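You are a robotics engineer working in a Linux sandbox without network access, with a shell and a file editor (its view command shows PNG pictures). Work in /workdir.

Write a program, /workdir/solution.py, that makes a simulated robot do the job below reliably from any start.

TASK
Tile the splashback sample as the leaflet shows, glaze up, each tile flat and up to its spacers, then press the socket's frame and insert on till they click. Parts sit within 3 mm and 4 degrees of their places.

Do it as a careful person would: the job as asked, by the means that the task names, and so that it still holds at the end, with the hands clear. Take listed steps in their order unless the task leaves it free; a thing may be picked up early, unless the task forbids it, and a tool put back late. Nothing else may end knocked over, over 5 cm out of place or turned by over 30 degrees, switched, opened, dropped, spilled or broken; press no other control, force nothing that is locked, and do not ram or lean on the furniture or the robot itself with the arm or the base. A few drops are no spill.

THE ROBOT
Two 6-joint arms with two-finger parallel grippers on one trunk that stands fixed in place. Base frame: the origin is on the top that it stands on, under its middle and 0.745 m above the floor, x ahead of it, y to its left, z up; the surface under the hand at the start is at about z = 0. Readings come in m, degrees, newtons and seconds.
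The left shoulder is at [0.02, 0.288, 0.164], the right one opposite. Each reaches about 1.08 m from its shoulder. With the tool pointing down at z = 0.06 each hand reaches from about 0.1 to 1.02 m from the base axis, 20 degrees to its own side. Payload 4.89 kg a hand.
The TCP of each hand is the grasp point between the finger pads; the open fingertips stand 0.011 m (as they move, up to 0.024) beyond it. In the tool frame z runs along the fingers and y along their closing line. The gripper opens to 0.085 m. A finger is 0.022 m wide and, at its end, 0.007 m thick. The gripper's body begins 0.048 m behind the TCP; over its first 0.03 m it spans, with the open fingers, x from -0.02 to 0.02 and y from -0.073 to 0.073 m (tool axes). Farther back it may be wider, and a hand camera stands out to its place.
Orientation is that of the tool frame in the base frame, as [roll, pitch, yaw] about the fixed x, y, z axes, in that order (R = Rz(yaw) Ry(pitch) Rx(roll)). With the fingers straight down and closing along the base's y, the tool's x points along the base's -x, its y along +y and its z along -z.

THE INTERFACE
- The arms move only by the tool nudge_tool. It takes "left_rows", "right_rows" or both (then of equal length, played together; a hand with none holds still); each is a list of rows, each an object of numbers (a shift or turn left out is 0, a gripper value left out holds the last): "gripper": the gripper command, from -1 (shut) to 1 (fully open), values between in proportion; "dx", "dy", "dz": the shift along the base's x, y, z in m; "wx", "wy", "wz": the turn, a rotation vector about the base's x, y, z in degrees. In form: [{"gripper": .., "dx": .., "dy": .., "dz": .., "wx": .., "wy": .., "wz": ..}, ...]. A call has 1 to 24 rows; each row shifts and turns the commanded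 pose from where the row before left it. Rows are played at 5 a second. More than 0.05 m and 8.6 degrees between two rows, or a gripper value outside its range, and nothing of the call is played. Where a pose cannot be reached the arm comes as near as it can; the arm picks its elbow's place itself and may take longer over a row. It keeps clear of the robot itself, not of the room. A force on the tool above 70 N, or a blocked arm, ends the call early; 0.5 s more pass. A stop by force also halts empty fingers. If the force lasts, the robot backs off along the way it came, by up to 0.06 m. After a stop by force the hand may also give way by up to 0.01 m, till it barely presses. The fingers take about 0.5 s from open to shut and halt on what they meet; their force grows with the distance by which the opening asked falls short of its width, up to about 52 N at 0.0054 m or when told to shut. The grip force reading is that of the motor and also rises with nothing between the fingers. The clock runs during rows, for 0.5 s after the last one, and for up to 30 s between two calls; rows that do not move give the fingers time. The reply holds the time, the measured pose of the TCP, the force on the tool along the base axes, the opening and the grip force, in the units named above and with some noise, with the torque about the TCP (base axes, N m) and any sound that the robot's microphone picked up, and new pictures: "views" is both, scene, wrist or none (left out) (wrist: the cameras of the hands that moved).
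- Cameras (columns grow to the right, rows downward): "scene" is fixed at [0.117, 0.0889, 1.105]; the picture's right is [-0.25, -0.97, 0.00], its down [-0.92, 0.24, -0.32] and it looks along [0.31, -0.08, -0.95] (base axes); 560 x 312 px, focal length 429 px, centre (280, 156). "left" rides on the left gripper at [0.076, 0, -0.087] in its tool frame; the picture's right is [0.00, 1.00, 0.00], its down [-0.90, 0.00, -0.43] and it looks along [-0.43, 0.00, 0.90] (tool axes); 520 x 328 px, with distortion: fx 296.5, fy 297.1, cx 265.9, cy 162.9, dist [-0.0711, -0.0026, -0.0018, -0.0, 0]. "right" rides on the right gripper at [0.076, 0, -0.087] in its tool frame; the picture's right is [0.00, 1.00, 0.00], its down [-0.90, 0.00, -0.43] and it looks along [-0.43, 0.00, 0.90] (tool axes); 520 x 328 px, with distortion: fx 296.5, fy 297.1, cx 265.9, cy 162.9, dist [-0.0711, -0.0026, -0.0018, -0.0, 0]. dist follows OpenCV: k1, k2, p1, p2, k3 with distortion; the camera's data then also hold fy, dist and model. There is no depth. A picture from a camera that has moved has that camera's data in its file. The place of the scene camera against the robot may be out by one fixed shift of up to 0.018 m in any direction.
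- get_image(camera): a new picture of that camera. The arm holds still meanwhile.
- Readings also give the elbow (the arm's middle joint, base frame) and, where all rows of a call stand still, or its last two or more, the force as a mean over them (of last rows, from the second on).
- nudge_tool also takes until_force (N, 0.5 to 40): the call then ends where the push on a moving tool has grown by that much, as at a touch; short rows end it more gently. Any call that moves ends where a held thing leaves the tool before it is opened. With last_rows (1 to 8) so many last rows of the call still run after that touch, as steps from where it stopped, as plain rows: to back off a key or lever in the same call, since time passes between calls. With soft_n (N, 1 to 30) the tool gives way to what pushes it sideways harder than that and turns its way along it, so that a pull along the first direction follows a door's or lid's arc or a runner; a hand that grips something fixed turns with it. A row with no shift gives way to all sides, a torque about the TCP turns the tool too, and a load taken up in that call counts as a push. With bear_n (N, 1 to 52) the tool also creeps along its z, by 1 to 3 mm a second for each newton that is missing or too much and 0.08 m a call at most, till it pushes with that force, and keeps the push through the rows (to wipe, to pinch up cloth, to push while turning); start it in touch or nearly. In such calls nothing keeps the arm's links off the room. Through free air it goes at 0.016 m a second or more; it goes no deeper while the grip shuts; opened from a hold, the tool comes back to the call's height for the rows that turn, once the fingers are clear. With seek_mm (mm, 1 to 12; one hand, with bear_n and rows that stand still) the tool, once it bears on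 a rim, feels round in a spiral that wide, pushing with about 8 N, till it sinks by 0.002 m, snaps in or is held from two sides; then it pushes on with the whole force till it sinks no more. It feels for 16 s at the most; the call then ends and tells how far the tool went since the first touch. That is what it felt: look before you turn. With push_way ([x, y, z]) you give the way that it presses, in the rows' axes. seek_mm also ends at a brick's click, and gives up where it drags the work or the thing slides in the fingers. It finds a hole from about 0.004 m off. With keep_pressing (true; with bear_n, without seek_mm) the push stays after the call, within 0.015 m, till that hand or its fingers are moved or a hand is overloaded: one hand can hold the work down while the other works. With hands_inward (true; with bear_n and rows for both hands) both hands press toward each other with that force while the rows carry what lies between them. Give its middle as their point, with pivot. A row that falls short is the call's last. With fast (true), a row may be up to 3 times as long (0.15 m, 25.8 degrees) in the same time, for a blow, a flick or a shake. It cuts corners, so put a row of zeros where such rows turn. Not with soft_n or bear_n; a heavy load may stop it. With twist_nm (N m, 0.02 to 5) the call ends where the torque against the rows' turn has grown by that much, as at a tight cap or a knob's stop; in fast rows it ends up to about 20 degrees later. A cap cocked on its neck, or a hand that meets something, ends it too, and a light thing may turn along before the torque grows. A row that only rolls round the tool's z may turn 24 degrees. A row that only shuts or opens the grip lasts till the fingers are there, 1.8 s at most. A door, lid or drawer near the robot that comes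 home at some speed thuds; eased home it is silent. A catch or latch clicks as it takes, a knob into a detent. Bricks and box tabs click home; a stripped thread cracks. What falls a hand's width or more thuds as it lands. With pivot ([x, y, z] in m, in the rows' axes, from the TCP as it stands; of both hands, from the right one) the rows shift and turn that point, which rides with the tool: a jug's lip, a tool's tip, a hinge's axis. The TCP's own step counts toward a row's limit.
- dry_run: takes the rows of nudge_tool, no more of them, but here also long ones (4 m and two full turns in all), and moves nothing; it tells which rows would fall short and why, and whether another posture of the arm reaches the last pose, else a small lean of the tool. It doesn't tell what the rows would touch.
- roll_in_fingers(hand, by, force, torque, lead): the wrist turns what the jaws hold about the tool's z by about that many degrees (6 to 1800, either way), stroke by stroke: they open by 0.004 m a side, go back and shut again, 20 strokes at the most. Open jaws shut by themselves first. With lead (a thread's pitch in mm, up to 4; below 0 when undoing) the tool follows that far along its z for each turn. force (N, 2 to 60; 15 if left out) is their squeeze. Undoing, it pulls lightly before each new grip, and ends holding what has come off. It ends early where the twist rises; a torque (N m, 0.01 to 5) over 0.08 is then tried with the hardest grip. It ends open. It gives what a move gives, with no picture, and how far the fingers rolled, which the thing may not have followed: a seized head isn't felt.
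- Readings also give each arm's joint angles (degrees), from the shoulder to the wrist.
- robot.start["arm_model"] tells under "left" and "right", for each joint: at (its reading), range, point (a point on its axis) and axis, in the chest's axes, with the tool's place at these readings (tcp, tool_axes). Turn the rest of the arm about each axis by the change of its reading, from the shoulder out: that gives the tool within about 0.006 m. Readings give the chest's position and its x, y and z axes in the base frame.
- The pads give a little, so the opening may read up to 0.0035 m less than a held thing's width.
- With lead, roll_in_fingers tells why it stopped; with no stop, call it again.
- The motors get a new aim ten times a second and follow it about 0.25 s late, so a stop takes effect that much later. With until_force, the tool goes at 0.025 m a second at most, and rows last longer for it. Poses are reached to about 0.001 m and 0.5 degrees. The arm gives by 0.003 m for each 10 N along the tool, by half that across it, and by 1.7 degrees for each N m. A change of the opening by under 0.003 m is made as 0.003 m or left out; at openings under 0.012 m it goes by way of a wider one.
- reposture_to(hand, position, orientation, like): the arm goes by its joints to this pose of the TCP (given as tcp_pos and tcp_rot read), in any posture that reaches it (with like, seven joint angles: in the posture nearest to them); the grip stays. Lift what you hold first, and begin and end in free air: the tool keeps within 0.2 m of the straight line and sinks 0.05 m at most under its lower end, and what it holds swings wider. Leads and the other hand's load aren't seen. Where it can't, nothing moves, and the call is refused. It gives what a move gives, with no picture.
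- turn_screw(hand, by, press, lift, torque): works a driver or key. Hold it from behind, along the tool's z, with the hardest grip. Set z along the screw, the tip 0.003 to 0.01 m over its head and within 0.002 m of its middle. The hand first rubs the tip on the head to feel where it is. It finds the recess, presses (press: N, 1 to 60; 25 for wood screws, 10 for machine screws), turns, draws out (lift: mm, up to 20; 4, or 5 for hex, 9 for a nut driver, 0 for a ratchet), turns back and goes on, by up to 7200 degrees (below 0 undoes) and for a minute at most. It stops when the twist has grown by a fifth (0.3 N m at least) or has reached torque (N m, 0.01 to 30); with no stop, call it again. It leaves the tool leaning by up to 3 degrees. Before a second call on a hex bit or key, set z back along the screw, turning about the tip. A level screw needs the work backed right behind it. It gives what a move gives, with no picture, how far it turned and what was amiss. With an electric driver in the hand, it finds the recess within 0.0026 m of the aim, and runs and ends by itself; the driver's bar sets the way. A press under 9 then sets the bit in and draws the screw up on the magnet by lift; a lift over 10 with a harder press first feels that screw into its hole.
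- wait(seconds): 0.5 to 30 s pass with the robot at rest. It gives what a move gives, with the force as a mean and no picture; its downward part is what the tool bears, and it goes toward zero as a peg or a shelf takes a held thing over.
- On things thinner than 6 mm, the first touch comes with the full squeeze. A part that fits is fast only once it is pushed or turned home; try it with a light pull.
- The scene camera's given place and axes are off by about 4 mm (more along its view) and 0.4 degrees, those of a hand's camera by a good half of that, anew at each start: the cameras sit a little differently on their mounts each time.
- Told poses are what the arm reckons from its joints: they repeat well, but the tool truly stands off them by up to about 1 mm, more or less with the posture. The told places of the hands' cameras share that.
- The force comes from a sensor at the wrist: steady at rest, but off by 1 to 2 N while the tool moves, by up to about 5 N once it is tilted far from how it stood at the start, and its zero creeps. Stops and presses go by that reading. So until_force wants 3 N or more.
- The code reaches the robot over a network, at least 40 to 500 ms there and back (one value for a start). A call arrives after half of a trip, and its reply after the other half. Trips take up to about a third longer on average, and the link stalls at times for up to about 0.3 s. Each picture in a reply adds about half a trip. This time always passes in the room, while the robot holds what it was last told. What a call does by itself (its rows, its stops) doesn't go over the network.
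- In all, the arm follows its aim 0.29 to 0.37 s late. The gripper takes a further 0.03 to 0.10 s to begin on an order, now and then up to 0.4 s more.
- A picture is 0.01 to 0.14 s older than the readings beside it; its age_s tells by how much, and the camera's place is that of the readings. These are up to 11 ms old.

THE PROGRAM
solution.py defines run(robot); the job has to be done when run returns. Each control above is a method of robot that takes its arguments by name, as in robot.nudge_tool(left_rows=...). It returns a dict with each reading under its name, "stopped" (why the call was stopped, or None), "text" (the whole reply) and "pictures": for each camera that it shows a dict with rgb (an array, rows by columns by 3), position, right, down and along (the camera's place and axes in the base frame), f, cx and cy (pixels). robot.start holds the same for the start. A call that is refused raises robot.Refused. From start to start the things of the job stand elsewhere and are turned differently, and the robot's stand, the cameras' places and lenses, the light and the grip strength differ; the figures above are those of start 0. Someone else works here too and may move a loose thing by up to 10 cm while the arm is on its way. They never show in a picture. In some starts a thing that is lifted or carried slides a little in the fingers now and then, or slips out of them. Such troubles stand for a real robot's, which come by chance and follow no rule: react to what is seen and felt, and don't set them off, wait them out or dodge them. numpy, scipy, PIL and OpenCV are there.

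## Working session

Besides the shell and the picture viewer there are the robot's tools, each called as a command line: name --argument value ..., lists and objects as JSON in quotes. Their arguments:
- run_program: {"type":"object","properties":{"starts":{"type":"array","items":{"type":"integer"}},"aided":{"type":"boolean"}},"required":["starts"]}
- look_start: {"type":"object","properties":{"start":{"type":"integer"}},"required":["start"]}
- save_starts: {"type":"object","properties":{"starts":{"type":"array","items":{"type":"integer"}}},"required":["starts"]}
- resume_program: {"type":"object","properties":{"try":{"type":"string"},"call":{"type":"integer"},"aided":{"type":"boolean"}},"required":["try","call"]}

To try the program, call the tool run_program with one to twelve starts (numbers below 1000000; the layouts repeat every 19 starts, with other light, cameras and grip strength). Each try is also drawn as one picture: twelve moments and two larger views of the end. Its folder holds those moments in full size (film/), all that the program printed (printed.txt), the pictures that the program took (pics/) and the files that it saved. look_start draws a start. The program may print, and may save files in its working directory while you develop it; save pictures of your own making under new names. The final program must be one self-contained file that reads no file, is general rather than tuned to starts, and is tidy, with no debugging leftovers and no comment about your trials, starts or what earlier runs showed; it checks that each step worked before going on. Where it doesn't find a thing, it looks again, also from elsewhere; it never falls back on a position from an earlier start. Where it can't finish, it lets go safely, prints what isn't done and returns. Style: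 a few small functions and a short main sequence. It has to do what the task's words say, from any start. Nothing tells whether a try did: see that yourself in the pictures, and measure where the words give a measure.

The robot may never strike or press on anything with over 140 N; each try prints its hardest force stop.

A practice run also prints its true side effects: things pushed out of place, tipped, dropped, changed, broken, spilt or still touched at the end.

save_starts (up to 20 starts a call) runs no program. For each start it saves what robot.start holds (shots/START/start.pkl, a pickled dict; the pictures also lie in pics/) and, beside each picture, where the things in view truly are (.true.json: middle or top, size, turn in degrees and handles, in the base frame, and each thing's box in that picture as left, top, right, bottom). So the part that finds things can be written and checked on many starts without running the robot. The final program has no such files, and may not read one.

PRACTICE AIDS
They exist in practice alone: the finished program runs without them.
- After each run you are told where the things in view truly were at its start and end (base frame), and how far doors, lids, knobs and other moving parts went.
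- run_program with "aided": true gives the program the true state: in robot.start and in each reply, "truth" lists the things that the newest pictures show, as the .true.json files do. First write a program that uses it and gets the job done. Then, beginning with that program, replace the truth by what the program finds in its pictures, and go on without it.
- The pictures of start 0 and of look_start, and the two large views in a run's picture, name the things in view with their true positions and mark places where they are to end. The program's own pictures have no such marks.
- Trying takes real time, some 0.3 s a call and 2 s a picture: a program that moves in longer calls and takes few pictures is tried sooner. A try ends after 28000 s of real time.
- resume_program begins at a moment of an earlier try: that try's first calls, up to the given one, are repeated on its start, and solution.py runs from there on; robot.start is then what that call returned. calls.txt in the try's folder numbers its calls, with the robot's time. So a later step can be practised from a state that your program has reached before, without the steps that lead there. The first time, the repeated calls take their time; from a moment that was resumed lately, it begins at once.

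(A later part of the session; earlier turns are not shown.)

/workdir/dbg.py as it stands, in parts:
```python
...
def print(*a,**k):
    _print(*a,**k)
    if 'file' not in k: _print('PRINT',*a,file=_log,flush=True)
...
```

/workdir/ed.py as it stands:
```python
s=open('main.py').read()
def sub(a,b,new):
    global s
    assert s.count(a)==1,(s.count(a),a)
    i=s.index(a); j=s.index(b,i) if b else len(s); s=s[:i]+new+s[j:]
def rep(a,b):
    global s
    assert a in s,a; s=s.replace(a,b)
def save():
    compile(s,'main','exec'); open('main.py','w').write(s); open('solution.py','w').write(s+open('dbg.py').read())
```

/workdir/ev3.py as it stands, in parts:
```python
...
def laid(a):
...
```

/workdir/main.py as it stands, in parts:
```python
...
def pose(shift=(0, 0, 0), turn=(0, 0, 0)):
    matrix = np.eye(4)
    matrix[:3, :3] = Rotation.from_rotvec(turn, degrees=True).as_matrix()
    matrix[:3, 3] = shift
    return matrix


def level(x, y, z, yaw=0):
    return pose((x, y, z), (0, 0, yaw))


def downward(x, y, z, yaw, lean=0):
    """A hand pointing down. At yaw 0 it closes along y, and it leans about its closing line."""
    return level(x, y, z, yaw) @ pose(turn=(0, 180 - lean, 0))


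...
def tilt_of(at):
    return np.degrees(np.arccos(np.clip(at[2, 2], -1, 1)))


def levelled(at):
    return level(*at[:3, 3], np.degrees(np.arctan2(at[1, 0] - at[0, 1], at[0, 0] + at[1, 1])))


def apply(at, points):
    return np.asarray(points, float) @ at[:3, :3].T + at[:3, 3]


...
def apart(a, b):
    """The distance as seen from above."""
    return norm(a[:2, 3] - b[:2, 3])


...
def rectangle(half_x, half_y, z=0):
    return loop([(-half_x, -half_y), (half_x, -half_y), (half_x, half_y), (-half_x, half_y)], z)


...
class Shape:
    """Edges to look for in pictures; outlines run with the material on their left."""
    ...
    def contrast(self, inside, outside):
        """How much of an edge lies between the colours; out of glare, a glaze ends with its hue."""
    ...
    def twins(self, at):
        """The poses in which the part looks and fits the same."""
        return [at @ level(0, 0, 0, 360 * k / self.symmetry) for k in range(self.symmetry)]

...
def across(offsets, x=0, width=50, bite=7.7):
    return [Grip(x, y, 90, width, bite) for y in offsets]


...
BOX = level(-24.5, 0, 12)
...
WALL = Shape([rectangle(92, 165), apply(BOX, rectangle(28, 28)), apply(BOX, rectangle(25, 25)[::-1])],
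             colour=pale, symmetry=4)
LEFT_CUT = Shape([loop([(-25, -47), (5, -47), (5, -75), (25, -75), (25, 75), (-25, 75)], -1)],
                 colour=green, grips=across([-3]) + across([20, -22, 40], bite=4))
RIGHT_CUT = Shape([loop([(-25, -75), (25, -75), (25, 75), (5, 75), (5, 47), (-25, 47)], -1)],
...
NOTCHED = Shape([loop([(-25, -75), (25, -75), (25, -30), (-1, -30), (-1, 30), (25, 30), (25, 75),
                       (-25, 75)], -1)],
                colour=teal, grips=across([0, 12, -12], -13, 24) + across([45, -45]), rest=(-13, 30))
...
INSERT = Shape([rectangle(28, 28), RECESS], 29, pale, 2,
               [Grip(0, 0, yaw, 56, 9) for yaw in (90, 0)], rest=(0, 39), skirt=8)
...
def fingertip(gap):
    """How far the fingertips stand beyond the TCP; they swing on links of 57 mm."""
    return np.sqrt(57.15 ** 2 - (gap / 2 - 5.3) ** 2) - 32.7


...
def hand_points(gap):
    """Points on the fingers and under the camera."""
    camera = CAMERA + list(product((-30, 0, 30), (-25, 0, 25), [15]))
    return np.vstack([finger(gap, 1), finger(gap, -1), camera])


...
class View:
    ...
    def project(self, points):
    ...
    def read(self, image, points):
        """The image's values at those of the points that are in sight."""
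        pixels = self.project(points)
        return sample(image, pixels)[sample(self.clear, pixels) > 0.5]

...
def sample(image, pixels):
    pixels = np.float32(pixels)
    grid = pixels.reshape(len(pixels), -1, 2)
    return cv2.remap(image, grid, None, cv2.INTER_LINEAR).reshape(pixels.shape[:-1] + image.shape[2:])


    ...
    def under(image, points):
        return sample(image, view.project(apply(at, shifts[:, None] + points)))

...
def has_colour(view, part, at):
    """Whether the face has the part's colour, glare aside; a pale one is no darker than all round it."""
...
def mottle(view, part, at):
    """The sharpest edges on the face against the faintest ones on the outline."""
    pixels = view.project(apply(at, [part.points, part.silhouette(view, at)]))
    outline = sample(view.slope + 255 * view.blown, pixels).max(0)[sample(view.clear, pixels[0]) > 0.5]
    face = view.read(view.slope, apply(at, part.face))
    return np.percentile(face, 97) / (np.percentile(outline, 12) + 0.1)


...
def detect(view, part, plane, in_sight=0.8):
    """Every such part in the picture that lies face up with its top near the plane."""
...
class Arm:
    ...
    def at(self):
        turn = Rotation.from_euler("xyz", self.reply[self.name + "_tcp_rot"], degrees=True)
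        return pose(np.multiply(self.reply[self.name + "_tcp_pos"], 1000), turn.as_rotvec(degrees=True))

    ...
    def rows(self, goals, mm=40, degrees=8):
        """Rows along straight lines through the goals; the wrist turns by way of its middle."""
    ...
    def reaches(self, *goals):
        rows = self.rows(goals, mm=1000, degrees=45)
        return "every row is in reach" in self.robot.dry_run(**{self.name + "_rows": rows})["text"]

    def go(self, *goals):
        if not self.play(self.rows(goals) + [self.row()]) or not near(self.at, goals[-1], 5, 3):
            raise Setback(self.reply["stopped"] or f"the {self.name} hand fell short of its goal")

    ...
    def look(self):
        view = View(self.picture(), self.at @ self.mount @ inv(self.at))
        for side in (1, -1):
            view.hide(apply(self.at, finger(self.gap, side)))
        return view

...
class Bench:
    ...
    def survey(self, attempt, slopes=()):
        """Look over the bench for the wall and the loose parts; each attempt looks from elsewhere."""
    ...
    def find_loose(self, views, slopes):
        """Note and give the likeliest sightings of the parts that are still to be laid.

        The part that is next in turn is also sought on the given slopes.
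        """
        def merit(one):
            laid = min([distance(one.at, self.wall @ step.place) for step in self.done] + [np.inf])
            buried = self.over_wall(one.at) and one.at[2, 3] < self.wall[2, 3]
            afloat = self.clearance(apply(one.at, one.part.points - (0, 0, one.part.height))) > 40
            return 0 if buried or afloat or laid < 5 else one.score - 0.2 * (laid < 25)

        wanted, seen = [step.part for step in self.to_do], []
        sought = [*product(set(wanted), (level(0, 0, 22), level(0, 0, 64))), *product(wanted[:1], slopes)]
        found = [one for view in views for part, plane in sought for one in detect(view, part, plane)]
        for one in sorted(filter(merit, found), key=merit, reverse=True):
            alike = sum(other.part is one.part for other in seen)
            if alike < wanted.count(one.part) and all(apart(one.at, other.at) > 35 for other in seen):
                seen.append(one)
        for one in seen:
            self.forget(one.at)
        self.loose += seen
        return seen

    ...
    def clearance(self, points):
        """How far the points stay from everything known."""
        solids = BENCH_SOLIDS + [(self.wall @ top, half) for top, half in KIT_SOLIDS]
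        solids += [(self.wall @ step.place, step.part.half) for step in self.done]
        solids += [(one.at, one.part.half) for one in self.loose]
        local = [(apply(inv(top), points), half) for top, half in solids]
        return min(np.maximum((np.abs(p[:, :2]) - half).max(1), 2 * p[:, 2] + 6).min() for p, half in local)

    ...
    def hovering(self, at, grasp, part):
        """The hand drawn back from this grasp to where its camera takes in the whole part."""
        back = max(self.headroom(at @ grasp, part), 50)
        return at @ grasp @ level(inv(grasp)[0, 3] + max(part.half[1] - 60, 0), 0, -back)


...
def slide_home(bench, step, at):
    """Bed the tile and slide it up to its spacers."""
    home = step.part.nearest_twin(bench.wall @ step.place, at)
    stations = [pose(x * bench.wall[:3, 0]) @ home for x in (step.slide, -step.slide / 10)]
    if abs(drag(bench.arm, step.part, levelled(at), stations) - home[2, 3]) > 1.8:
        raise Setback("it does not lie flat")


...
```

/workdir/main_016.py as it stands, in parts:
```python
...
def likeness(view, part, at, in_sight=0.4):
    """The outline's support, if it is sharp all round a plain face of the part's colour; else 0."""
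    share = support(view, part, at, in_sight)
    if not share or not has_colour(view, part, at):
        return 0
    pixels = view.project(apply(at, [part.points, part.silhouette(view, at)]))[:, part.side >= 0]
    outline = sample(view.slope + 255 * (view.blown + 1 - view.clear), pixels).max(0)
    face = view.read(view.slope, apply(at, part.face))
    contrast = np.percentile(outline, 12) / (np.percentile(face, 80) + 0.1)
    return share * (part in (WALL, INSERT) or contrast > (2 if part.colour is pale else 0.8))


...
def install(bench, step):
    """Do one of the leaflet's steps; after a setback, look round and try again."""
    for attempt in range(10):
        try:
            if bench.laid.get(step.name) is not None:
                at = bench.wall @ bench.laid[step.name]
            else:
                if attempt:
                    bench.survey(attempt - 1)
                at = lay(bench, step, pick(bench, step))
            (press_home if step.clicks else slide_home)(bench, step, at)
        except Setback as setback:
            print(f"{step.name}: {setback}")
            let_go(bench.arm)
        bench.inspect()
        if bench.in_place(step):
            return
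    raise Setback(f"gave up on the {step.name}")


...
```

View /workdir/start0/pics/000_scene.png

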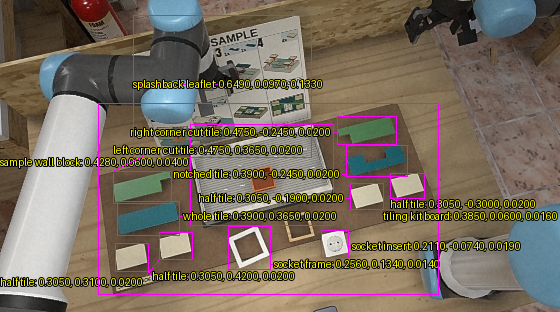

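```bash
cd /workdir; cp main.py main_022.py; python3 - <<'EOF'
import ast,collections,re
src=open('main.py').read()
t=ast.parse(src)
loads=collections.Counter(n.id for n in ast.walk(t) if isinstance(n,ast.Name) and isinstance(n.ctx,ast.Load))
attrs=collections.Counter(n.attr for n in ast.walk(t) if isinstance(n,ast.Attribute) and isinstance(n.ctx,ast.Load))
for n in ast.walk(t):
    if isinstance(n,(ast.FunctionDef,ast.ClassDef)) and not loads[n.name] and not attrs[n.name]: print('unused def',n.name)
    if isinstance(n,ast.Name) and isinstance(n.ctx,ast.Store) and not loads[n.id]: print('unused name',n.id,n.lineno)
    if isinstance(n,ast.Attribute) and isinstance(n.ctx,ast.Store) and not attrs[n.attr]: print('unused attr',n.attr,n.lineno)
    if isinstance(n,ast.FunctionDef):
        used={m.id for m in ast.walk(n) if isinstance(m,ast.Name) and isinstance(m.ctx,ast.Load)}
        for a in n.args.args:
            if a.arg not in used: print('unused arg',n.name,a.arg)
        for m in ast.walk(n):
            if isinstance(m,ast.Name) and isinstance(m.ctx,ast.Store) and m.id not in used and m.id!='_': print('unused local',n.name,m.id)
EOF
awk 'length>100 {print FNR": "$0}' main.py
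```

```text
unused arg teal g
unused def run
unused def __init__
unused def __init__
unused def __init__
unused def __init__
unused name _ 777
unused name _ 877
unused name _ 346
unused name _ 511
unused name _ 525
unused name _ 295
unused name _ 372
unused name _ 373
151: WALL = Shape([rectangle(92, 165), apply(BOX, rectangle(28, 28)), apply(BOX, rectangle(25, 25)[::-1])],
159:                 colour=teal, grips=across([0, 12, -12], -13, 24) + across([45, -45]), rest=(-13, 30))
169: # What stands in the hand's way, as top faces with their half sizes: round the robot, and round the wall.
170: BENCH_SOLIDS = [(np.eye(4), (2000, 2000)), (level(0, 0, 125), (85, 45)), (level(0, 0, 1100), (40, 40))]
270:     return cv2.remap(image, grid, None, cv2.INTER_LINEAR).reshape(pixels.shape[:-1] + image.shape[2:])
330:         edges = shape.contrast(under(view.rgb, shape.points + inset), under(view.rgb, shape.points - inset))
364:     along_x, along_y = np.gradient(cv2.GaussianBlur(sample(view.rgb, pixels), (0, 0), 0.8), axis=(0, 1))
385:     """Whether the face has the part's colour, glare aside; a pale one is no darker than all round it."""
398:     outline = sample(view.slope + 255 * view.blown, pixels).max(0)[sample(view.clear, pixels[0]) > 0.5]
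406:     return share - part.plain * mottle(view, part, at) if share and has_colour(view, part, at) else 0
412:         patches = [[(x, y + dy, -7) for x in range(-4, 5) for dy in range(-4, 5)] for y in (-9.5, 9.5)]
462:         return pose(np.multiply(self.reply[self.name + "_tcp_pos"], 1000), turn.as_rotvec(degrees=True))
489:             self.reply = self.robot.nudge_tool(**{self.name + "_rows": rows[first:first + 24]}, **options)
490:             self.clicked |= any(sound in str(self.reply.get("heard")) for sound in ("snap", "click"))
604:         """Look over the bench for the wall and the loose parts; each attempt looks from elsewhere."""
605:         x, shift, yaw, lean = ((340, 0, 90, -15), (330, -60, 60, -5), (400, 30, 20, -20))[attempt % 3]
613:         walls = [found for view in views for found in detect(view, WALL, level(0, 0, 56), in_sight=0.6)]
622:         self.survey(attempt, [self.wall @ level(0, 0, 0, yaw) @ pose(edge, (0, tilt, 0)) @ level(30, 0, 8)
640:         sought = [*product(set(wanted), (level(0, 0, 22), level(0, 0, 64))), *product(wanted[:1], slopes)]
641:         found = [one for view in views for part, plane in sought for one in detect(view, part, plane)]
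644:             if alike < wanted.count(one.part) and all(apart(one.at, other.at) > 35 for other in seen):
677:             arm.go(self.wall @ downward(-15 - 15 * attempt, 50 * arm.side, 205, -90 * arm.side, -10))
694:         """Whether the part was last seen off its place; a margin is kept while tiles are being laid."""
722:         return min(np.maximum((np.abs(p[:, :2]) - half).max(1), 2 * p[:, 2] + 6).min() for p, half in local)
742:     for (rank, grip), flip, lean, spare in product(enumerate(step.part.grips), (0, 180), (0, 18, -18), (9, 4)):
746:         room, slant = bench.clearance(apply(at @ grasp, hand_points(opening))), 180 - tilt_of(at @ grasp)
769:             if bench.arm.reaches(bench.hovering(at, plan.grasp, step.part), take, over_take, over_put, put):
785:         slopes = [expected @ pose(turn=(x, y, 0)) for x, y in ((0, 0), (20, 0), (-20, 0), (0, 20), (0, -20))]
800:         swept, to = np.vstack([underside + share * way for share in (0.25, 0.5, 0.75, 1)]), pose(way) @ at
892:     hands = [twin @ downward(x, 0, fingertip(gap), yaw) for twin in part.twins(at) for yaw in (0, 180)]
976:             slide_home(bench, step._replace(slide=step.slide / 4), bench.wall @ bench.laid[step.name])
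```

```bash
cd /workdir; python3 - <<'EOF'
from ed import *
rep('''WALL = Shape([rectangle(92, 165), apply(BOX, rectangle(28, 28)), apply(BOX, rectangle(25, 25)[::-1])],
             colour=pale, symmetry=4)''',
'''WALL = Shape([rectangle(92, 165), *apply(BOX, [rectangle(28, 28), rectangle(25, 25)[::-1]])],
             colour=pale, symmetry=4)''')
rep('''                       (-25, 75)], -1)],
                colour=teal, grips=across([0, 12, -12], -13, 24) + across([45, -45]), rest=(-13, 30))''',
'''                       (-25, 75)], -1)], colour=teal, rest=(-13, 30),
                grips=across([0, 12, -12], -13, 24) + across([45, -45]))''')
rep('''# What stands in the hand's way, as top faces with their half sizes: round the robot, and round the wall.
BENCH_SOLIDS = [(np.eye(4), (2000, 2000)), (level(0, 0, 125), (85, 45)), (level(0, 0, 1100), (40, 40))]''',
'''# What is in the hand's way round the robot and round the wall, as top faces and their half sizes.
BENCH_SOLIDS = [(np.eye(4), (2000, 2000)),
                (level(0, 0, 125), (85, 45)), (level(0, 0, 1100), (40, 40))]''')
rep('''    grid = pixels.reshape(len(pixels), -1, 2)
    return cv2.remap(image, grid, None, cv2.INTER_LINEAR).reshape(pixels.shape[:-1] + image.shape[2:])''',
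'''    values = cv2.remap(image, pixels.reshape(len(pixels), -1, 2), None, cv2.INTER_LINEAR)
    return values.reshape(pixels.shape[:-1] + image.shape[2:])''')
rep('''        edges = shape.contrast(under(view.rgb, shape.points + inset), under(view.rgb, shape.points - inset))''',
'''        edges = shape.contrast(*(under(view.rgb, shape.points + way * inset) for way in (1, -1)))''')
rep('''    along_x, along_y = np.gradient(cv2.GaussianBlur(sample(view.rgb, pixels), (0, 0), 0.8), axis=(0, 1))''',
'''    flattened = cv2.GaussianBlur(sample(view.rgb, pixels), (0, 0), 0.8)
    along_x, along_y = np.gradient(flattened, axis=(0, 1))''')
rep('''"""Whether the face has the part's colour, glare aside; a pale one is no darker than all round it."""''',
'''"""Whether the face has the part's colour, glare aside; a pale one has to be bright, too."""''')
rep('''    outline = sample(view.slope + 255 * view.blown, pixels).max(0)[sample(view.clear, pixels[0]) > 0.5]
''','''    visible = sample(view.clear, pixels[0]) > 0.5
    outline = sample(view.slope + 255 * view.blown, pixels).max(0)[visible]
''')
rep('''    return share - part.plain * mottle(view, part, at) if share and has_colour(view, part, at) else 0''',
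'''    if not share or not has_colour(view, part, at):
        return 0
    return share - part.plain * mottle(view, part, at)''')
rep('''        patches = [[(x, y + dy, -7) for x in range(-4, 5) for dy in range(-4, 5)] for y in (-9.5, 9.5)]
        grey = sample(view.rgb, view.project(apply(option, patches))).mean(2)''',
'''        holes = [[(x, y + dy, -7) for x, dy in product(range(-4, 5), repeat=2)] for y in (-9.5, 9.5)]
        grey = sample(view.rgb, view.project(apply(option, holes))).mean(2)''')
rep('''        holes = [[(x, y + dy, -7) for x, dy in product(range(-4, 5), repeat=2)] for y in (-9.5, 9.5)]
''','''        holes = [list(product(range(-4, 5), y + np.arange(-4, 5), [-7])) for y in (-9.5, 9.5)]
''')
rep('''        turn = Rotation.from_euler("xyz", self.reply[self.name + "_tcp_rot"], degrees=True)
        return pose(np.multiply(self.reply[self.name + "_tcp_pos"], 1000), turn.as_rotvec(degrees=True))''',
'''        shift = np.multiply(self.reply[self.name + "_tcp_pos"], 1000)
        turn = Rotation.from_euler("xyz", self.reply[self.name + "_tcp_rot"], degrees=True)
        return pose(shift, turn.as_rotvec(degrees=True))''')
rep('''            self.reply = self.robot.nudge_tool(**{self.name + "_rows": rows[first:first + 24]}, **options)
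            self.clicked |= any(sound in str(self.reply.get("heard")) for sound in ("snap", "click"))''',
'''            options[self.name + "_rows"] = rows[first:first + 24]
            self.reply = self.robot.nudge_tool(**options)
            heard = str(self.reply.get("heard"))
            self.clicked |= "snap" in heard or "click" in heard''')
rep('''        """Look over the bench for the wall and the loose parts; each attempt looks from elsewhere."""
        x, shift, yaw, lean = ((340, 0, 90, -15), (330, -60, 60, -5), (400, 30, 20, -20))[attempt % 3]''',
'''        """Look over the bench for the wall and the loose parts, each attempt from elsewhere."""
        sweeps = ((340, 0, 90, -15), (330, -60, 60, -5), (400, 30, 20, -20))
        x, shift, yaw, lean = sweeps[attempt % len(sweeps)]''')
rep('''        walls = [found for view in views for found in detect(view, WALL, level(0, 0, 56), in_sight=0.6)]
        if walls:
            self.wall = levelled(max(walls, key=lambda found: found.score).at)''',
'''        walls = [one for view in views for one in detect(view, WALL, level(0, 0, 56), in_sight=0.6)]
        if walls:
            self.wall = levelled(max(walls, key=lambda one: one.score).at)''')
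rep('''        self.survey(attempt, [self.wall @ level(0, 0, 0, yaw) @ pose(edge, (0, tilt, 0)) @ level(30, 0, 8)
                              for yaw, edge in edges for tilt in (25, 43, 60)])''',
'''        slopes = [self.wall @ level(0, 0, 0, yaw) @ pose(edge, (0, tilt, 0)) @ level(30, 0, 8)
                  for yaw, edge in edges for tilt in (25, 43, 60)]
        self.survey(attempt, slopes)''')
rep('''        sought = [*product(set(wanted), (level(0, 0, 22), level(0, 0, 64))), *product(wanted[:1], slopes)]
        found = [one for view in views for part, plane in sought for one in detect(view, part, plane)]
''','''        levels = (level(0, 0, 22), level(0, 0, 64))
        sought = [*product(set(wanted), levels), *product(wanted[:1], slopes)]
        found = [one for view, what in product(views, sought) for one in detect(view, *what)]
''')
rep('''            alike = sum(other.part is one.part for other in seen)
            if alike < wanted.count(one.part) and all(apart(one.at, other.at) > 35 for other in seen):''',
'''            lacking = wanted.count(one.part) > sum(other.part is one.part for other in seen)
            if lacking and all(apart(one.at, other.at) > 35 for other in seen):''')
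rep('''            arm.go(self.wall @ downward(-15 - 15 * attempt, 50 * arm.side, 205, -90 * arm.side, -10))
''','''            spot = downward(-15 - 15 * attempt, 50 * arm.side, 205, -90 * arm.side, -10)
            arm.go(self.wall @ spot)
''')
rep('''"""Whether the part was last seen off its place; a margin is kept while tiles are being laid."""''',
'''"""Whether the part was last seen off its place; a margin is kept while tiles are laid."""''')
rep('''        return min(np.maximum((np.abs(p[:, :2]) - half).max(1), 2 * p[:, 2] + 6).min() for p, half in local)''',
'''        return min(np.maximum((np.abs(p[:, :2]) - half).max(1), 2 * p[:, 2] + 6).min()
                   for p, half in local)''')
rep('''    for (rank, grip), flip, lean, spare in product(enumerate(step.part.grips), (0, 180), (0, 18, -18), (9, 4)):''',
'''    ways = product(enumerate(step.part.grips), (0, 180), (0, 18, -18), (9, 4))
    for (rank, grip), flip, lean, spare in ways:''')
rep('''        room, slant = bench.clearance(apply(at @ grasp, hand_points(opening))), 180 - tilt_of(at @ grasp)
''','''        room = bench.clearance(apply(at @ grasp, hand_points(opening)))
        slant = 180 - tilt_of(at @ grasp)
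''')
rep('''            if bench.arm.reaches(bench.hovering(at, plan.grasp, step.part), take, over_take, over_put, put):''',
'''            hover = bench.hovering(at, plan.grasp, step.part)
            if bench.arm.reaches(hover, take, over_take, over_put, put):''')
rep('''        slopes = [expected @ pose(turn=(x, y, 0)) for x, y in ((0, 0), (20, 0), (-20, 0), (0, 20), (0, -20))]
        for one in bench.find_loose([bench.arm.look()], slopes):''',
'''        tilts = ((0, 0, 0), (20, 0, 0), (-20, 0, 0), (0, 20, 0), (0, -20, 0))
        slopes = [expected @ pose(turn=tilt) for tilt in tilts]
        for one in bench.find_loose([bench.arm.look()], slopes):''')
rep('''        swept, to = np.vstack([underside + share * way for share in (0.25, 0.5, 0.75, 1)]), pose(way) @ at
''','''        swept = np.vstack([underside + share * way for share in (0.25, 0.5, 0.75, 1)])
        to = pose(way) @ at
''')
rep('''    hands = [twin @ downward(x, 0, fingertip(gap), yaw) for twin in part.twins(at) for yaw in (0, 180)]''',
'''    hands = [twin @ downward(x, 0, fingertip(gap), yaw)
             for twin, yaw in product(part.twins(at), (0, 180))]''')
rep('''            slide_home(bench, step._replace(slide=step.slide / 4), bench.wall @ bench.laid[step.name])''',
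'''            at = bench.wall @ bench.laid[step.name]
            slide_home(bench, step._replace(slide=step.slide / 4), at)''')
save()
EOF
awk 'length>100 {print FNR": "$0}' main.py; cp main.py solution.py; python3 - <<'EOF'
import sys; sys.path.insert(0,'/workdir')
import numpy as np, main as a, main_022 as b
for n in 'WALL NOTCHED INSERT'.split():
    x,y=getattr(a,n),getattr(b,n); print(n,np.allclose(x.points,y.points),x.grips==y.grips,x.rest==y.rest)
EOF
cat chk.py; ls runs/022_start102 | grep -v '^v0' | head -20
```

```text
WALL True True True
NOTCHED True True True
INSERT True True True
from vv import *
import re
NOM={'left corner cut tile':[(0,76.5)],'right corner cut tile':[(0,-76.5)],'notched tile':[(-53,0)],'whole tile':[(53,0)],'half tile':[(x,y) for x in(53,-53) for y in(115,-115)],'socket frame':[(-24.5,0)],'socket insert':[(-24.5,0)]}
for run in sys.argv[1:]:
  for lg in sorted(glob.glob(f'runs/{run}*/log.txt')):
    txt=open(lg).read(); n=int(re.findall(r'#(\d+) get_image look<inspect',txt)[-2]); T=pickle.load(open(lg[:-7]+f'v{n:04d}.pkl','rb'))['truth']
    P=[(t['name'],np.array(t['centre'])*1000,t['tilt']) for t in T if t['name'] in NOM]
    w=[t for t in T if t['name']=='sample wall block'][0]; best=None
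    for dy in np.arange(-.5,.51,.1):
        W=inv(level(*np.array(w['centre'])*1000,w['yaw']+90+dy)); e=[min(norm(apply(W,c)[:2]-q) for q in NOM[k]) for k,c,_ in P]
        if best is None or sum(e)<sum(best): best=e
    i=np.argmax(best); print(lg[5:-8],len(P),'parts, worst %.1f'%best[i],P[i][0],'tilt',max(p[2] for p in P),'z',sorted({round(p[1][2]) for p in P}))
calls.txt
film
film.png
log.txt
pics
printed.txt
solution.py
```

run_program --starts '[200,201,202,203,204,205,206,207,208,209,210,211]' --aided false

```text
start 200: the program ran to its end; ended at 849 s after 447 calls; force stops 0; side effects: none; picture: runs/023_start200/film.png
truly, at the start (base frame, m): sample wall block middle [0.412, 0.043, 0.04], turned -91.0 degrees; left corner cut tile middle [0.466, 0.347, 0.02], turned -91.0 degrees; right corner cut tile middle [0.452, -0.263, 0.02], turned -91.0 degrees; whole tile middle [0.381, 0.349, 0.02], turned -91.0 degrees; notched tile middle [0.367, -0.261, 0.02], turned -91.0 degrees; half tile middle [0.297, 0.406, 0.02], turned -91.0 degrees; half tile middle [0.295, 0.296, 0.02], turned -91.0 degrees; half tile middle [0.283, -0.204, 0.02], turned -91.0 degrees; half tile middle [0.28, -0.314, 0.02], turned -91.0 degrees; socket frame middle [0.228, 0.129, 0.014], turned -118.0 degrees; socket insert middle [0.183, -0.156, 0.019], turned 18.0 degrees; splashback leaflet middle [0.653, 0.017, 0.133], turned -90.0 degrees; tiling kit board middle [0.369, 0.044, 0.016], turned -91.0 degrees
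truly, at the end (base frame, m): sample wall block middle [0.412, 0.043, 0.04], turned -91.0 degrees; left corner cut tile middle [0.414, 0.119, 0.06], turned -92.0 degrees; right corner cut tile middle [0.41, -0.033, 0.06], turned -91.0 degrees; whole tile middle [0.465, 0.042, 0.06], turned -92.0 degrees; notched tile middle [0.359, 0.043, 0.06], turned -91.0 degrees; half tile middle [0.362, 0.158, 0.06], turned -91.0 degrees; half tile middle [0.467, 0.156, 0.06], turned -92.0 degrees; half tile middle [0.462, -0.072, 0.06], turned -91.0 degrees; half tile middle [0.357, -0.07, 0.06], turned -91.0 degrees; socket frame middle [0.388, 0.044, 0.069], turned 179.0 degrees; socket insert middle [0.388, 0.044, 0.063], turned 88.0 degrees; tiling kit board middle [0.369, 0.044, 0.016], turned -91.0 degrees; splashback leaflet middle [0.653, 0.017, 0.133], turned -90.0 degrees
The sample is tiled and the socket is on.

start 201: the program ran to its end; ended at 848 s after 488 calls; force stops 0; side effects: none; picture: runs/023_start201/film.png
truly, at the start (base frame, m): sample wall block middle [0.378, 0.01, 0.04], turned -90.0 degrees; left corner cut tile middle [0.425, 0.315, 0.02], turned -90.0 degrees; right corner cut tile middle [0.425, -0.295, 0.02], turned -90.0 degrees; whole tile middle [0.34, 0.315, 0.02], turned -90.0 degrees; notched tile middle [0.34, -0.295, 0.02], turned -90.0 degrees; half tile middle [0.255, 0.37, 0.02], turned -90.0 degrees; half tile middle [0.255, 0.26, 0.02], turned -90.0 degrees; half tile middle [0.255, -0.24, 0.02], turned -90.0 degrees; half tile middle [0.255, -0.35, 0.02], turned -90.0 degrees; socket frame middle [0.156, 0.143, 0.011], turned -131.0 degrees; socket insert middle [0.175, -0.104, 0.023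], turned -115.0 degrees
truly, at the end (base frame, m): sample wall block middle [0.378, 0.01, 0.04], turned -90.0 degrees; left corner cut tile middle [0.378, 0.087, 0.06], turned -91.0 degrees; right corner cut tile middle [0.378, -0.067, 0.06], turned -90.0 degrees; whole tile middle [0.431, 0.01, 0.06], turned -90.0 degrees; notched tile middle [0.325, 0.01, 0.06], turned -90.0 degrees; half tile middle [0.326, 0.125, 0.06], turned -90.0 degrees; half tile middle [0.43, 0.123, 0.06], turned -90.0 degrees; half tile middle [0.431, -0.105, 0.06], turned -90.0 degrees; half tile middle [0.326, -0.105, 0.06], turned -90.0 degrees; socket frame middle [0.354, 0.01, 0.069], turned 180.0 degrees; socket insert middle [0.354, 0.01, 0.063], turned -90.0 degrees; tiling kit board middle [0.335, 0.01, 0.016], turned -90.0 degrees; splashback leaflet middle [0.607, 0.037, 0.133], turned -91.0 degrees
The sample is tiled and the socket is on.

start 202: the program ran to its end; ended at 842 s after 447 calls; force stops 0; side effects: none; picture: runs/023_start202/film.png
truly, at the start (base frame, m): sample wall block middle [0.378, 0.06, 0.04], turned -90.0 degrees; left corner cut tile middle [0.425, 0.365, 0.02], turned -90.0 degrees; right corner cut tile middle [0.425, -0.245, 0.02], turned -90.0 degrees; whole tile middle [0.34, 0.365, 0.02], turned -90.0 degrees; notched tile middle [0.34, -0.245, 0.02], turned -90.0 degrees; half tile middle [0.255, 0.42, 0.02], turned -90.0 degrees; half tile middle [0.255, 0.31, 0.02], turned -90.0 degrees; half tile middle [0.255, -0.19, 0.02], turned -90.0 degrees; half tile middle [0.255, -0.3, 0.02], turned -90.0 degrees; socket frame middle [0.228, 0.21, 0.014], turned 87.0 degrees; socket insert middle [0.162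, -0.09, 0.02], turned 110.0 degrees; splashback leaflet middle [0.608, 0.031, 0.133], turned -91.0 degrees; tiling kit board middle [0.335, 0.06, 0.016], turned -90.0 degrees
truly, at the end (base frame, m): sample wall block middle [0.378, 0.06, 0.04], turned -90.0 degrees; left corner cut tile middle [0.378, 0.137, 0.06], turned -90.0 degrees; right corner cut tile middle [0.378, -0.017, 0.06], turned -89.0 degrees; whole tile middle [0.431, 0.059, 0.06], turned -90.0 degrees; notched tile middle [0.326, 0.06, 0.06], turned -90.0 degrees; half tile middle [0.325, 0.174, 0.06], turned -90.0 degrees; half tile middle [0.431, 0.174, 0.06], turned -90.0 degrees; half tile middle [0.431, -0.055, 0.06], turned -90.0 degrees; half tile middle [0.326, -0.055, 0.06], turned -90.0 degrees; socket frame middle [0.354, 0.06, 0.069], turned 0.0 degrees; socket insert middle [0.354, 0.06, 0.063], turned -90.0 degrees; tiling kit board middle [0.335, 0.06, 0.016], turned -90.0 degrees; splashback leaflet middle [0.608, 0.031, 0.133], turned -91.0 degrees
The sample is tiled and the socket is on.

start 203: the program ran to its end; ended at 860 s after 456 calls; force stops 0; side effects: none; picture: runs/023_start203/film.png
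truly, at the start (base frame, m): sample wall block middle [0.428, 0.11, 0.04], turned -90.0 degrees; left corner cut tile middle [0.475, 0.415, 0.02], turned -90.0 degrees; right corner cut tile middle [0.475, -0.195, 0.02], turned -90.0 degrees; whole tile middle [0.39, 0.415, 0.02], turned -90.0 degrees; notched tile middle [0.39, -0.195, 0.02], turned -90.0 degrees; half tile middle [0.305, 0.47, 0.02], turned -90.0 degrees; half tile middle [0.305, 0.36, 0.02], turned -90.0 degrees; half tile middle [0.305, -0.14, 0.02], turned -90.0 degrees; half tile middle [0.305, -0.25, 0.02], turned -90.0 degrees; socket frame middle [0.222, 0.163, 0.013], turned 87.0 degrees; socket insert middle [0.181, -0.055, 0.015], turned 54.0 degrees; splashback leaflet middle [0.647, 0.141, 0.133], turned -90.0 degrees; tiling kit board middle [0.385, 0.11, 0.016], turned -90.0 degrees
truly, at the end (base frame, m): sample wall block middle [0.428, 0.11, 0.04], turned -90.0 degrees; left corner cut tile middle [0.428, 0.186, 0.06], turned -90.0 degrees; right corner cut tile middle [0.428, 0.033, 0.06], turned -90.0 degrees; whole tile middle [0.481, 0.109, 0.06], turned -90.0 degrees; notched tile middle [0.376, 0.111, 0.06], turned -90.0 degrees; half tile middle [0.376, 0.224, 0.06], turned -90.0 degrees; half tile middle [0.481, -0.005, 0.06], turned -90.0 degrees; half tile middle [0.376, -0.004, 0.06], turned -90.0 degrees; socket frame middle [0.404, 0.11, 0.069], turned 0.0 degrees; socket insert middle [0.404, 0.11, 0.063], turned 91.0 degrees; tiling kit board middle [0.385, 0.11, 0.016], turned -90.0 degrees; splashback leaflet middle [0.647, 0.141, 0.133], turned -90.0 degrees
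The sample is tiled and the socket is on.

start 204: the program ran to its end; ended at 947 s after 562 calls; force stops 0; side effects: none; picture: runs/023_start204/film.png
truly, at the start (base frame, m): sample wall block middle [0.413, 0.049, 0.04], turned -92.0 degrees; left corner cut tile middle [0.468, 0.353, 0.02], turned -92.0 degrees; right corner cut tile middle [0.452, -0.257, 0.02], turned -92.0 degrees; whole tile middle [0.383, 0.355, 0.02], turned -92.0 degrees; notched tile middle [0.367, -0.255, 0.02], turned -92.0 degrees; half tile middle [0.299, 0.412, 0.02], turned -92.0 degrees; half tile middle [0.296, 0.302, 0.02], turned -92.0 degrees; half tile middle [0.283, -0.197, 0.02], turned -92.0 degrees; half tile middle [0.28, -0.307, 0.02], turned -92.0 degrees; socket frame middle [0.175, 0.247, 0.01], turned 126.0 degrees; socket insert middle [0.248, -0.072, 0.024], turned -169.0 degrees; splashback leaflet middle [0.649, 0.058, 0.133], turned -91.0 degrees; tiling kit board middle [0.37, 0.05, 0.016], turned -92.0 degrees
truly, at the end (base frame, m): sample wall block middle [0.413, 0.049, 0.04], turned -92.0 degrees; left corner cut tile middle [0.415, 0.126, 0.06], turned -91.0 degrees; right corner cut tile middle [0.411, -0.027, 0.06], turned -92.0 degrees; whole tile middle [0.465, 0.048, 0.06], turned -91.0 degrees; notched tile middle [0.36, 0.049, 0.06], turned -91.0 degrees; half tile middle [0.363, 0.166, 0.06], turned -91.0 degrees; half tile middle [0.468, 0.162, 0.06], turned -91.0 degrees; half tile middle [0.462, -0.066, 0.06], turned -92.0 degrees; half tile middle [0.358, -0.063, 0.06], turned -91.0 degrees; socket frame middle [0.389, 0.05, 0.069], turned 179.0 degrees; socket insert middle [0.389, 0.05, 0.063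], turned -91.0 degrees; tiling kit board middle [0.37, 0.051, 0.016], turned -92.0 degrees; splashback leaflet middle [0.649, 0.058, 0.133], turned -91.0 degrees
notched tile: stopped in row 8 (right hand): the held thing left the tool; the commanded pose is now the measured one
socket insert: stopped in row 4 (right hand): the held thing left the tool; the commanded pose is now the measured one
The sample is tiled and the socket is on.

start 205: the program ran to its end; ended at 822 s after 500 calls; force stops 0; side effects: none; picture: runs/023_start205/film.png
truly, at the start (base frame, m): sample wall block middle [0.406, 0.042, 0.04], turned -91.0 degrees; left corner cut tile middle [0.456, 0.347, 0.02], turned -91.0 degrees; right corner cut tile middle [0.449, -0.263, 0.02], turned -91.0 degrees; whole tile middle [0.371, 0.348, 0.02], turned -91.0 degrees; notched tile middle [0.364, -0.262, 0.02], turned -91.0 degrees; half tile middle [0.287, 0.404, 0.02], turned -91.0 degrees; half tile middle [0.285, 0.294, 0.02], turned -91.0 degrees; half tile middle [0.28, -0.206, 0.02], turned -91.0 degrees; half tile middle [0.279, -0.316, 0.02], turned -91.0 degrees; socket frame middle [0.227, 0.182, 0.014], turned -58.0 degrees; socket insert middle [0.184, -0.028, 0.019], turned -174.0 degrees; splashback leaflet middle [0.648, 0.072, 0.133], turned -89.0 degrees; tiling kit board middle [0.363, 0.043, 0.016], turned -91.0 degrees
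truly, at the end (base frame, m): sample wall block middle [0.406, 0.042, 0.04], turned -91.0 degrees; left corner cut tile middle [0.407, 0.119, 0.06], turned -91.0 degrees; right corner cut tile middle [0.406, -0.034, 0.06], turned -91.0 degrees; whole tile middle [0.458, 0.042, 0.06], turned -90.0 degrees; notched tile middle [0.353, 0.043, 0.06], turned -91.0 degrees; half tile middle [0.355, 0.158, 0.06], turned -91.0 degrees; half tile middle [0.457, -0.073, 0.06], turned -91.0 degrees; half tile middle [0.352, -0.072, 0.06], turned -91.0 degrees; socket frame middle [0.382, 0.043, 0.069], turned -1.0 degrees; socket insert middle [0.382, 0.043, 0.063], turned -91.0 degrees; tiling kit board middle [0.363, 0.043, 0.016], turned -91.0 degrees; splashback leaflet middle [0.648, 0.072, 0.133], turned -89.0 degrees
right corner cut tile: stopped in row 4 (right hand): the held thing left the tool; the commanded pose is now the measured one
The sample is tiled and the socket is on.

start 206: the program ran to its end; ended at 917 s after 477 calls; force stops 0; side effects: none; picture: runs/023_start206/film.png
truly, at the start (base frame, m): sample wall block middle [0.424, 0.107, 0.04], turned -90.0 degrees; left corner cut tile middle [0.472, 0.412, 0.02], turned -90.0 degrees; right corner cut tile middle [0.469, -0.198, 0.02], turned -90.0 degrees; whole tile middle [0.387, 0.412, 0.02], turned -90.0 degrees; notched tile middle [0.384, -0.198, 0.02], turned -90.0 degrees; half tile middle [0.302, 0.468, 0.02], turned -90.0 degrees; half tile middle [0.302, 0.358, 0.02], turned -90.0 degrees; half tile middle [0.3, -0.142, 0.02], turned -90.0 degrees; half tile middle [0.299, -0.252, 0.02], turned -90.0 degrees; socket frame middle [0.23, 0.227, 0.014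], turned 0.0 degrees; socket insert middle [0.204, -0.03, 0.02], turned -165.0 degrees; splashback leaflet middle [0.643, 0.11, 0.133], turned -90.0 degrees; tiling kit board middle [0.381, 0.107, 0.016], turned -90.0 degrees
truly, at the end (base frame, m): sample wall block middle [0.424, 0.107, 0.04], turned -90.0 degrees; left corner cut tile middle [0.425, 0.184, 0.06], turned -90.0 degrees; right corner cut tile middle [0.424, 0.031, 0.06], turned -90.0 degrees; whole tile middle [0.476, 0.107, 0.06], turned -90.0 degrees; notched tile middle [0.371, 0.108, 0.06], turned -90.0 degrees; half tile middle [0.372, 0.222, 0.06], turned -90.0 degrees; half tile middle [0.477, 0.222, 0.06], turned -90.0 degrees; half tile middle [0.476, -0.008, 0.06], turned -90.0 degrees; half tile middle [0.371, -0.008, 0.06], turned -90.0 degrees; socket frame middle [0.4, 0.107, 0.069], turned 90.0 degrees; socket insert middle [0.4, 0.107, 0.063], turned 90.0 degrees; tiling kit board middle [0.381, 0.107, 0.016], turned -90.0 degrees; splashback leaflet middle [0.643, 0.11, 0.133], turned -90.0 degrees
front right half tile: stopped in row 8 (right hand): the held thing left the tool; the commanded pose is now the measured one
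The sample is tiled and the socket is on.

start 207: the program ran to its end; ended at 843 s after 536 calls; force stops 0; side effects: none; picture: runs/023_start207/film.png
truly, at the start (base frame, m): sample wall block middle [0.428, 0.11, 0.04], turned -90.0 degrees; left corner cut tile middle [0.475, 0.415, 0.02], turned -90.0 degrees; right corner cut tile middle [0.475, -0.195, 0.02], turned -90.0 degrees; whole tile middle [0.39, 0.415, 0.02], turned -90.0 degrees; notched tile middle [0.39, -0.195, 0.02], turned -90.0 degrees; half tile middle [0.305, 0.47, 0.02], turned -90.0 degrees; half tile middle [0.305, 0.36, 0.02], turned -90.0 degrees; half tile middle [0.305, -0.14, 0.02], turned -90.0 degrees; half tile middle [0.305, -0.25, 0.02], turned -90.0 degrees; socket frame middle [0.117, 0.005, 0.005], turned -100.0 degrees; socket insert middle [0.25, 0.182, 0.024], turned -29.0 degrees; splashback leaflet middle [0.653, 0.085, 0.133], turned -90.0 degrees; tiling kit board middle [0.385, 0.11, 0.016], turned -90.0 degrees
truly, at the end (base frame, m): sample wall block middle [0.428, 0.11, 0.04], turned -90.0 degrees; left corner cut tile middle [0.429, 0.187, 0.06], turned -90.0 degrees; right corner cut tile middle [0.428, 0.033, 0.06], turned -90.0 degrees; whole tile middle [0.481, 0.11, 0.06], turned -90.0 degrees; notched tile middle [0.375, 0.112, 0.06], turned -91.0 degrees; half tile middle [0.376, 0.225, 0.06], turned -90.0 degrees; half tile middle [0.481, -0.006, 0.06], turned -90.0 degrees; half tile middle [0.376, -0.004, 0.06], turned -90.0 degrees; socket frame middle [0.404, 0.11, 0.069], turned -180.0 degrees; socket insert middle [0.404, 0.11, 0.063], turned -90.0 degrees; tiling kit board middle [0.385, 0.11, 0.016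], turned -90.0 degrees; splashback leaflet middle [0.653, 0.085, 0.133], turned -90.0 degrees
front left half tile: stopped in row 4 (right hand): the held thing left the tool; the commanded pose is now the measured one
The sample is tiled and the socket is on.

start 208: the program ran to its end; ended at 961 s after 503 calls; force stops 0; side effects: none; picture: runs/023_start208/film.png
truly, at the start (base frame, m): sample wall block middle [0.419, 0.054, 0.04], turned -91.0 degrees; left corner cut tile middle [0.471, 0.358, 0.02], turned -91.0 degrees; right corner cut tile middle [0.462, -0.252, 0.02], turned -91.0 degrees; whole tile middle [0.386, 0.36, 0.02], turned -91.0 degrees; notched tile middle [0.377, -0.25, 0.02], turned -91.0 degrees; half tile middle [0.302, 0.416, 0.02], turned -91.0 degrees; half tile middle [0.3, 0.306, 0.02], turned -91.0 degrees; half tile middle [0.293, -0.194, 0.02], turned -91.0 degrees; half tile middle [0.291, -0.304, 0.02], turned -91.0 degrees; socket frame middle [0.221, 0.172, 0.014], turned 60.0 degrees; socket insert middle [0.194, -0.038, 0.015], turned 179.0 degrees; splashback leaflet middle [0.65, 0.049, 0.133], turned -91.0 degrees; tiling kit board middle [0.376, 0.055, 0.016], turned -91.0 degrees
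truly, at the end (base frame, m): sample wall block middle [0.42, 0.054, 0.04], turned -91.0 degrees; left corner cut tile middle [0.421, 0.131, 0.06], turned -91.0 degrees; right corner cut tile middle [0.419, -0.022, 0.06], turned -91.0 degrees; whole tile middle [0.472, 0.053, 0.06], turned -91.0 degrees; notched tile middle [0.367, 0.055, 0.06], turned -91.0 degrees; half tile middle [0.369, 0.17, 0.06], turned -91.0 degrees; half tile middle [0.474, 0.167, 0.06], turned -91.0 degrees; half tile middle [0.47, -0.062, 0.06], turned -91.0 degrees; half tile middle [0.365, -0.06, 0.06], turned -91.0 degrees; socket frame middle [0.395, 0.055, 0.069], turned -1.0 degrees; socket insert middle [0.395, 0.055, 0.063], turned 89.0 degrees; tiling kit board middle [0.376, 0.055, 0.016], turned -91.0 degrees; splashback leaflet middle [0.65, 0.049, 0.133], turned -91.0 degrees
socket frame: it is no longer where it was seen
The sample is tiled and the socket is on.

start 209: the program ran to its end; ended at 775 s after 463 calls; force stops 0; side effects: none; picture: runs/023_start209/film.png
truly, at the start (base frame, m): sample wall block middle [0.428, 0.06, 0.04], turned -90.0 degrees; left corner cut tile middle [0.475, 0.365, 0.02], turned -90.0 degrees; right corner cut tile middle [0.475, -0.245, 0.02], turned -90.0 degrees; whole tile middle [0.39, 0.365, 0.02], turned -90.0 degrees; notched tile middle [0.39, -0.245, 0.02], turned -90.0 degrees; half tile middle [0.305, 0.42, 0.02], turned -90.0 degrees; half tile middle [0.305, 0.31, 0.02], turned -90.0 degrees; half tile middle [0.305, -0.19, 0.02], turned -90.0 degrees; half tile middle [0.305, -0.3, 0.02], turned -90.0 degrees; splashback leaflet middle [0.649, 0.097, 0.133], turned -89.0 degrees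; tiling kit board middle [0.385, 0.06, 0.016], turned -90.0 degrees
truly, at the end (base frame, m): sample wall block middle [0.428, 0.06, 0.04], turned -90.0 degrees; left corner cut tile middle [0.429, 0.137, 0.06], turned -90.0 degrees; right corner cut tile middle [0.428, -0.017, 0.06], turned -90.0 degrees; whole tile middle [0.481, 0.061, 0.06], turned -90.0 degrees; notched tile middle [0.375, 0.059, 0.06], turned -90.0 degrees; half tile middle [0.376, 0.176, 0.06], turned -90.0 degrees; half tile middle [0.48, 0.176, 0.06], turned -90.0 degrees; half tile middle [0.481, -0.054, 0.06], turned -90.0 degrees; half tile middle [0.376, -0.055, 0.06], turned -90.0 degrees; socket frame middle [0.404, 0.06, 0.069], turned 0.0 degrees; socket insert middle [0.404, 0.06, 0.063], turned -90.0 degrees; tiling kit board middle [0.385, 0.06, 0.016], turned -90.0 degrees; splashback leaflet middle [0.649, 0.097, 0.133], turned -89.0 degrees
front right half tile: it is no longer where it was seen
The sample is tiled and the socket is on.

start 210: the program ran to its end; ended at 740 s after 438 calls; force stops 0; side effects: none; picture: runs/023_start210/film.png
truly, at the start (base frame, m): sample wall block middle [0.428, 0.06, 0.04], turned -90.0 degrees; left corner cut tile middle [0.475, 0.365, 0.02], turned -90.0 degrees; right corner cut tile middle [0.475, -0.245, 0.02], turned -90.0 degrees; whole tile middle [0.39, 0.365, 0.02], turned -90.0 degrees; notched tile middle [0.39, -0.245, 0.02], turned -90.0 degrees; half tile middle [0.305, 0.42, 0.02], turned -90.0 degrees; half tile middle [0.305, 0.31, 0.02], turned -90.0 degrees; half tile middle [0.305, -0.19, 0.02], turned -90.0 degrees; half tile middle [0.305, -0.3, 0.02], turned -90.0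 degrees; socket frame middle [0.197, -0.138, 0.011], turned 51.0 degrees; socket insert middle [0.208, 0.112, 0.019], turned 175.0 degrees; splashback leaflet middle [0.647, 0.043, 0.133], turned -90.0 degrees; tiling kit board middle [0.385, 0.06, 0.016], turned -90.0 degrees
truly, at the end (base frame, m): sample wall block middle [0.428, 0.06, 0.04], turned -90.0 degrees; left corner cut tile middle [0.428, 0.137, 0.06], turned -90.0 degrees; right corner cut tile middle [0.429, -0.017, 0.06], turned -90.0 degrees; whole tile middle [0.481, 0.06, 0.06], turned -90.0 degrees; notched tile middle [0.376, 0.06, 0.06], turned -90.0 degrees; half tile middle [0.376, 0.175, 0.06], turned -89.0 degrees; half tile middle [0.481, 0.175, 0.06], turned -90.0 degrees; half tile middle [0.481, -0.055, 0.06], turned -90.0 degrees; half tile middle [0.376, -0.054, 0.06], turned -90.0 degrees; socket frame middle [0.404, 0.06, 0.069], turned 0.0 degrees; socket insert middle [0.404, 0.06, 0.063], turned -90.0 degrees; tiling kit board middle [0.385, 0.06, 0.016], turned -90.0 degrees; splashback leaflet middle [0.647, 0.043, 0.133], turned -90.0 degrees
The sample is tiled and the socket is on.

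start 211: the program ran to its end; ended at 808 s after 449 calls; force stops 0; side effects: none; picture: runs/023_start211/film.png
truly, at the start (base frame, m): sample wall block middle [0.395, -0.034, 0.04], turned -87.0 degrees; left corner cut tile middle [0.428, 0.272, 0.02], turned -87.0 degrees; right corner cut tile middle [0.456, -0.337, 0.02], turned -87.0 degrees; whole tile middle [0.343, 0.269, 0.02], turned -87.0 degrees; notched tile middle [0.371, -0.341, 0.02], turned -87.0 degrees; half tile middle [0.256, 0.32, 0.02], turned -87.0 degrees; half tile middle [0.261, 0.21, 0.02], turned -87.0 degrees; half tile middle [0.283, -0.29, 0.02], turned -87.0 degrees; half tile middle [0.288, -0.4, 0.02], turned -87.0 degrees; socket frame middle [0.144, 0.223, 0.01], turned 63.0 degrees; socket insert middle [0.223, 0.124, 0.024], turned -178.0 degrees; splashback leaflet middle [0.643, -0.04, 0.133], turned -90.0 degrees; tiling kit board middle [0.352, -0.036, 0.016], turned -87.0 degrees
truly, at the end (base frame, m): sample wall block middle [0.395, -0.034, 0.04], turned -87.0 degrees; left corner cut tile middle [0.391, 0.042, 0.06], turned -87.0 degrees; right corner cut tile middle [0.398, -0.112, 0.06], turned -87.0 degrees; whole tile middle [0.448, -0.031, 0.06], turned -88.0 degrees; notched tile middle [0.343, -0.037, 0.06], turned -88.0 degrees; half tile middle [0.338, 0.077, 0.06], turned -88.0 degrees; half tile middle [0.442, 0.083, 0.06], turned -88.0 degrees; half tile middle [0.453, -0.146, 0.06], turned -88.0 degrees; half tile middle [0.347, -0.152, 0.06], turned -87.0 degrees; socket frame middle [0.371, -0.035, 0.069], turned 3.0 degrees; socket insert middle [0.371, -0.035, 0.063], turned -87.0 degrees; tiling kit board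 middle [0.352, -0.036, 0.016], turned -87.0 degrees; splashback leaflet middle [0.643, -0.04, 0.133], turned -90.0 degrees
The sample is tiled and the socket is on.
```

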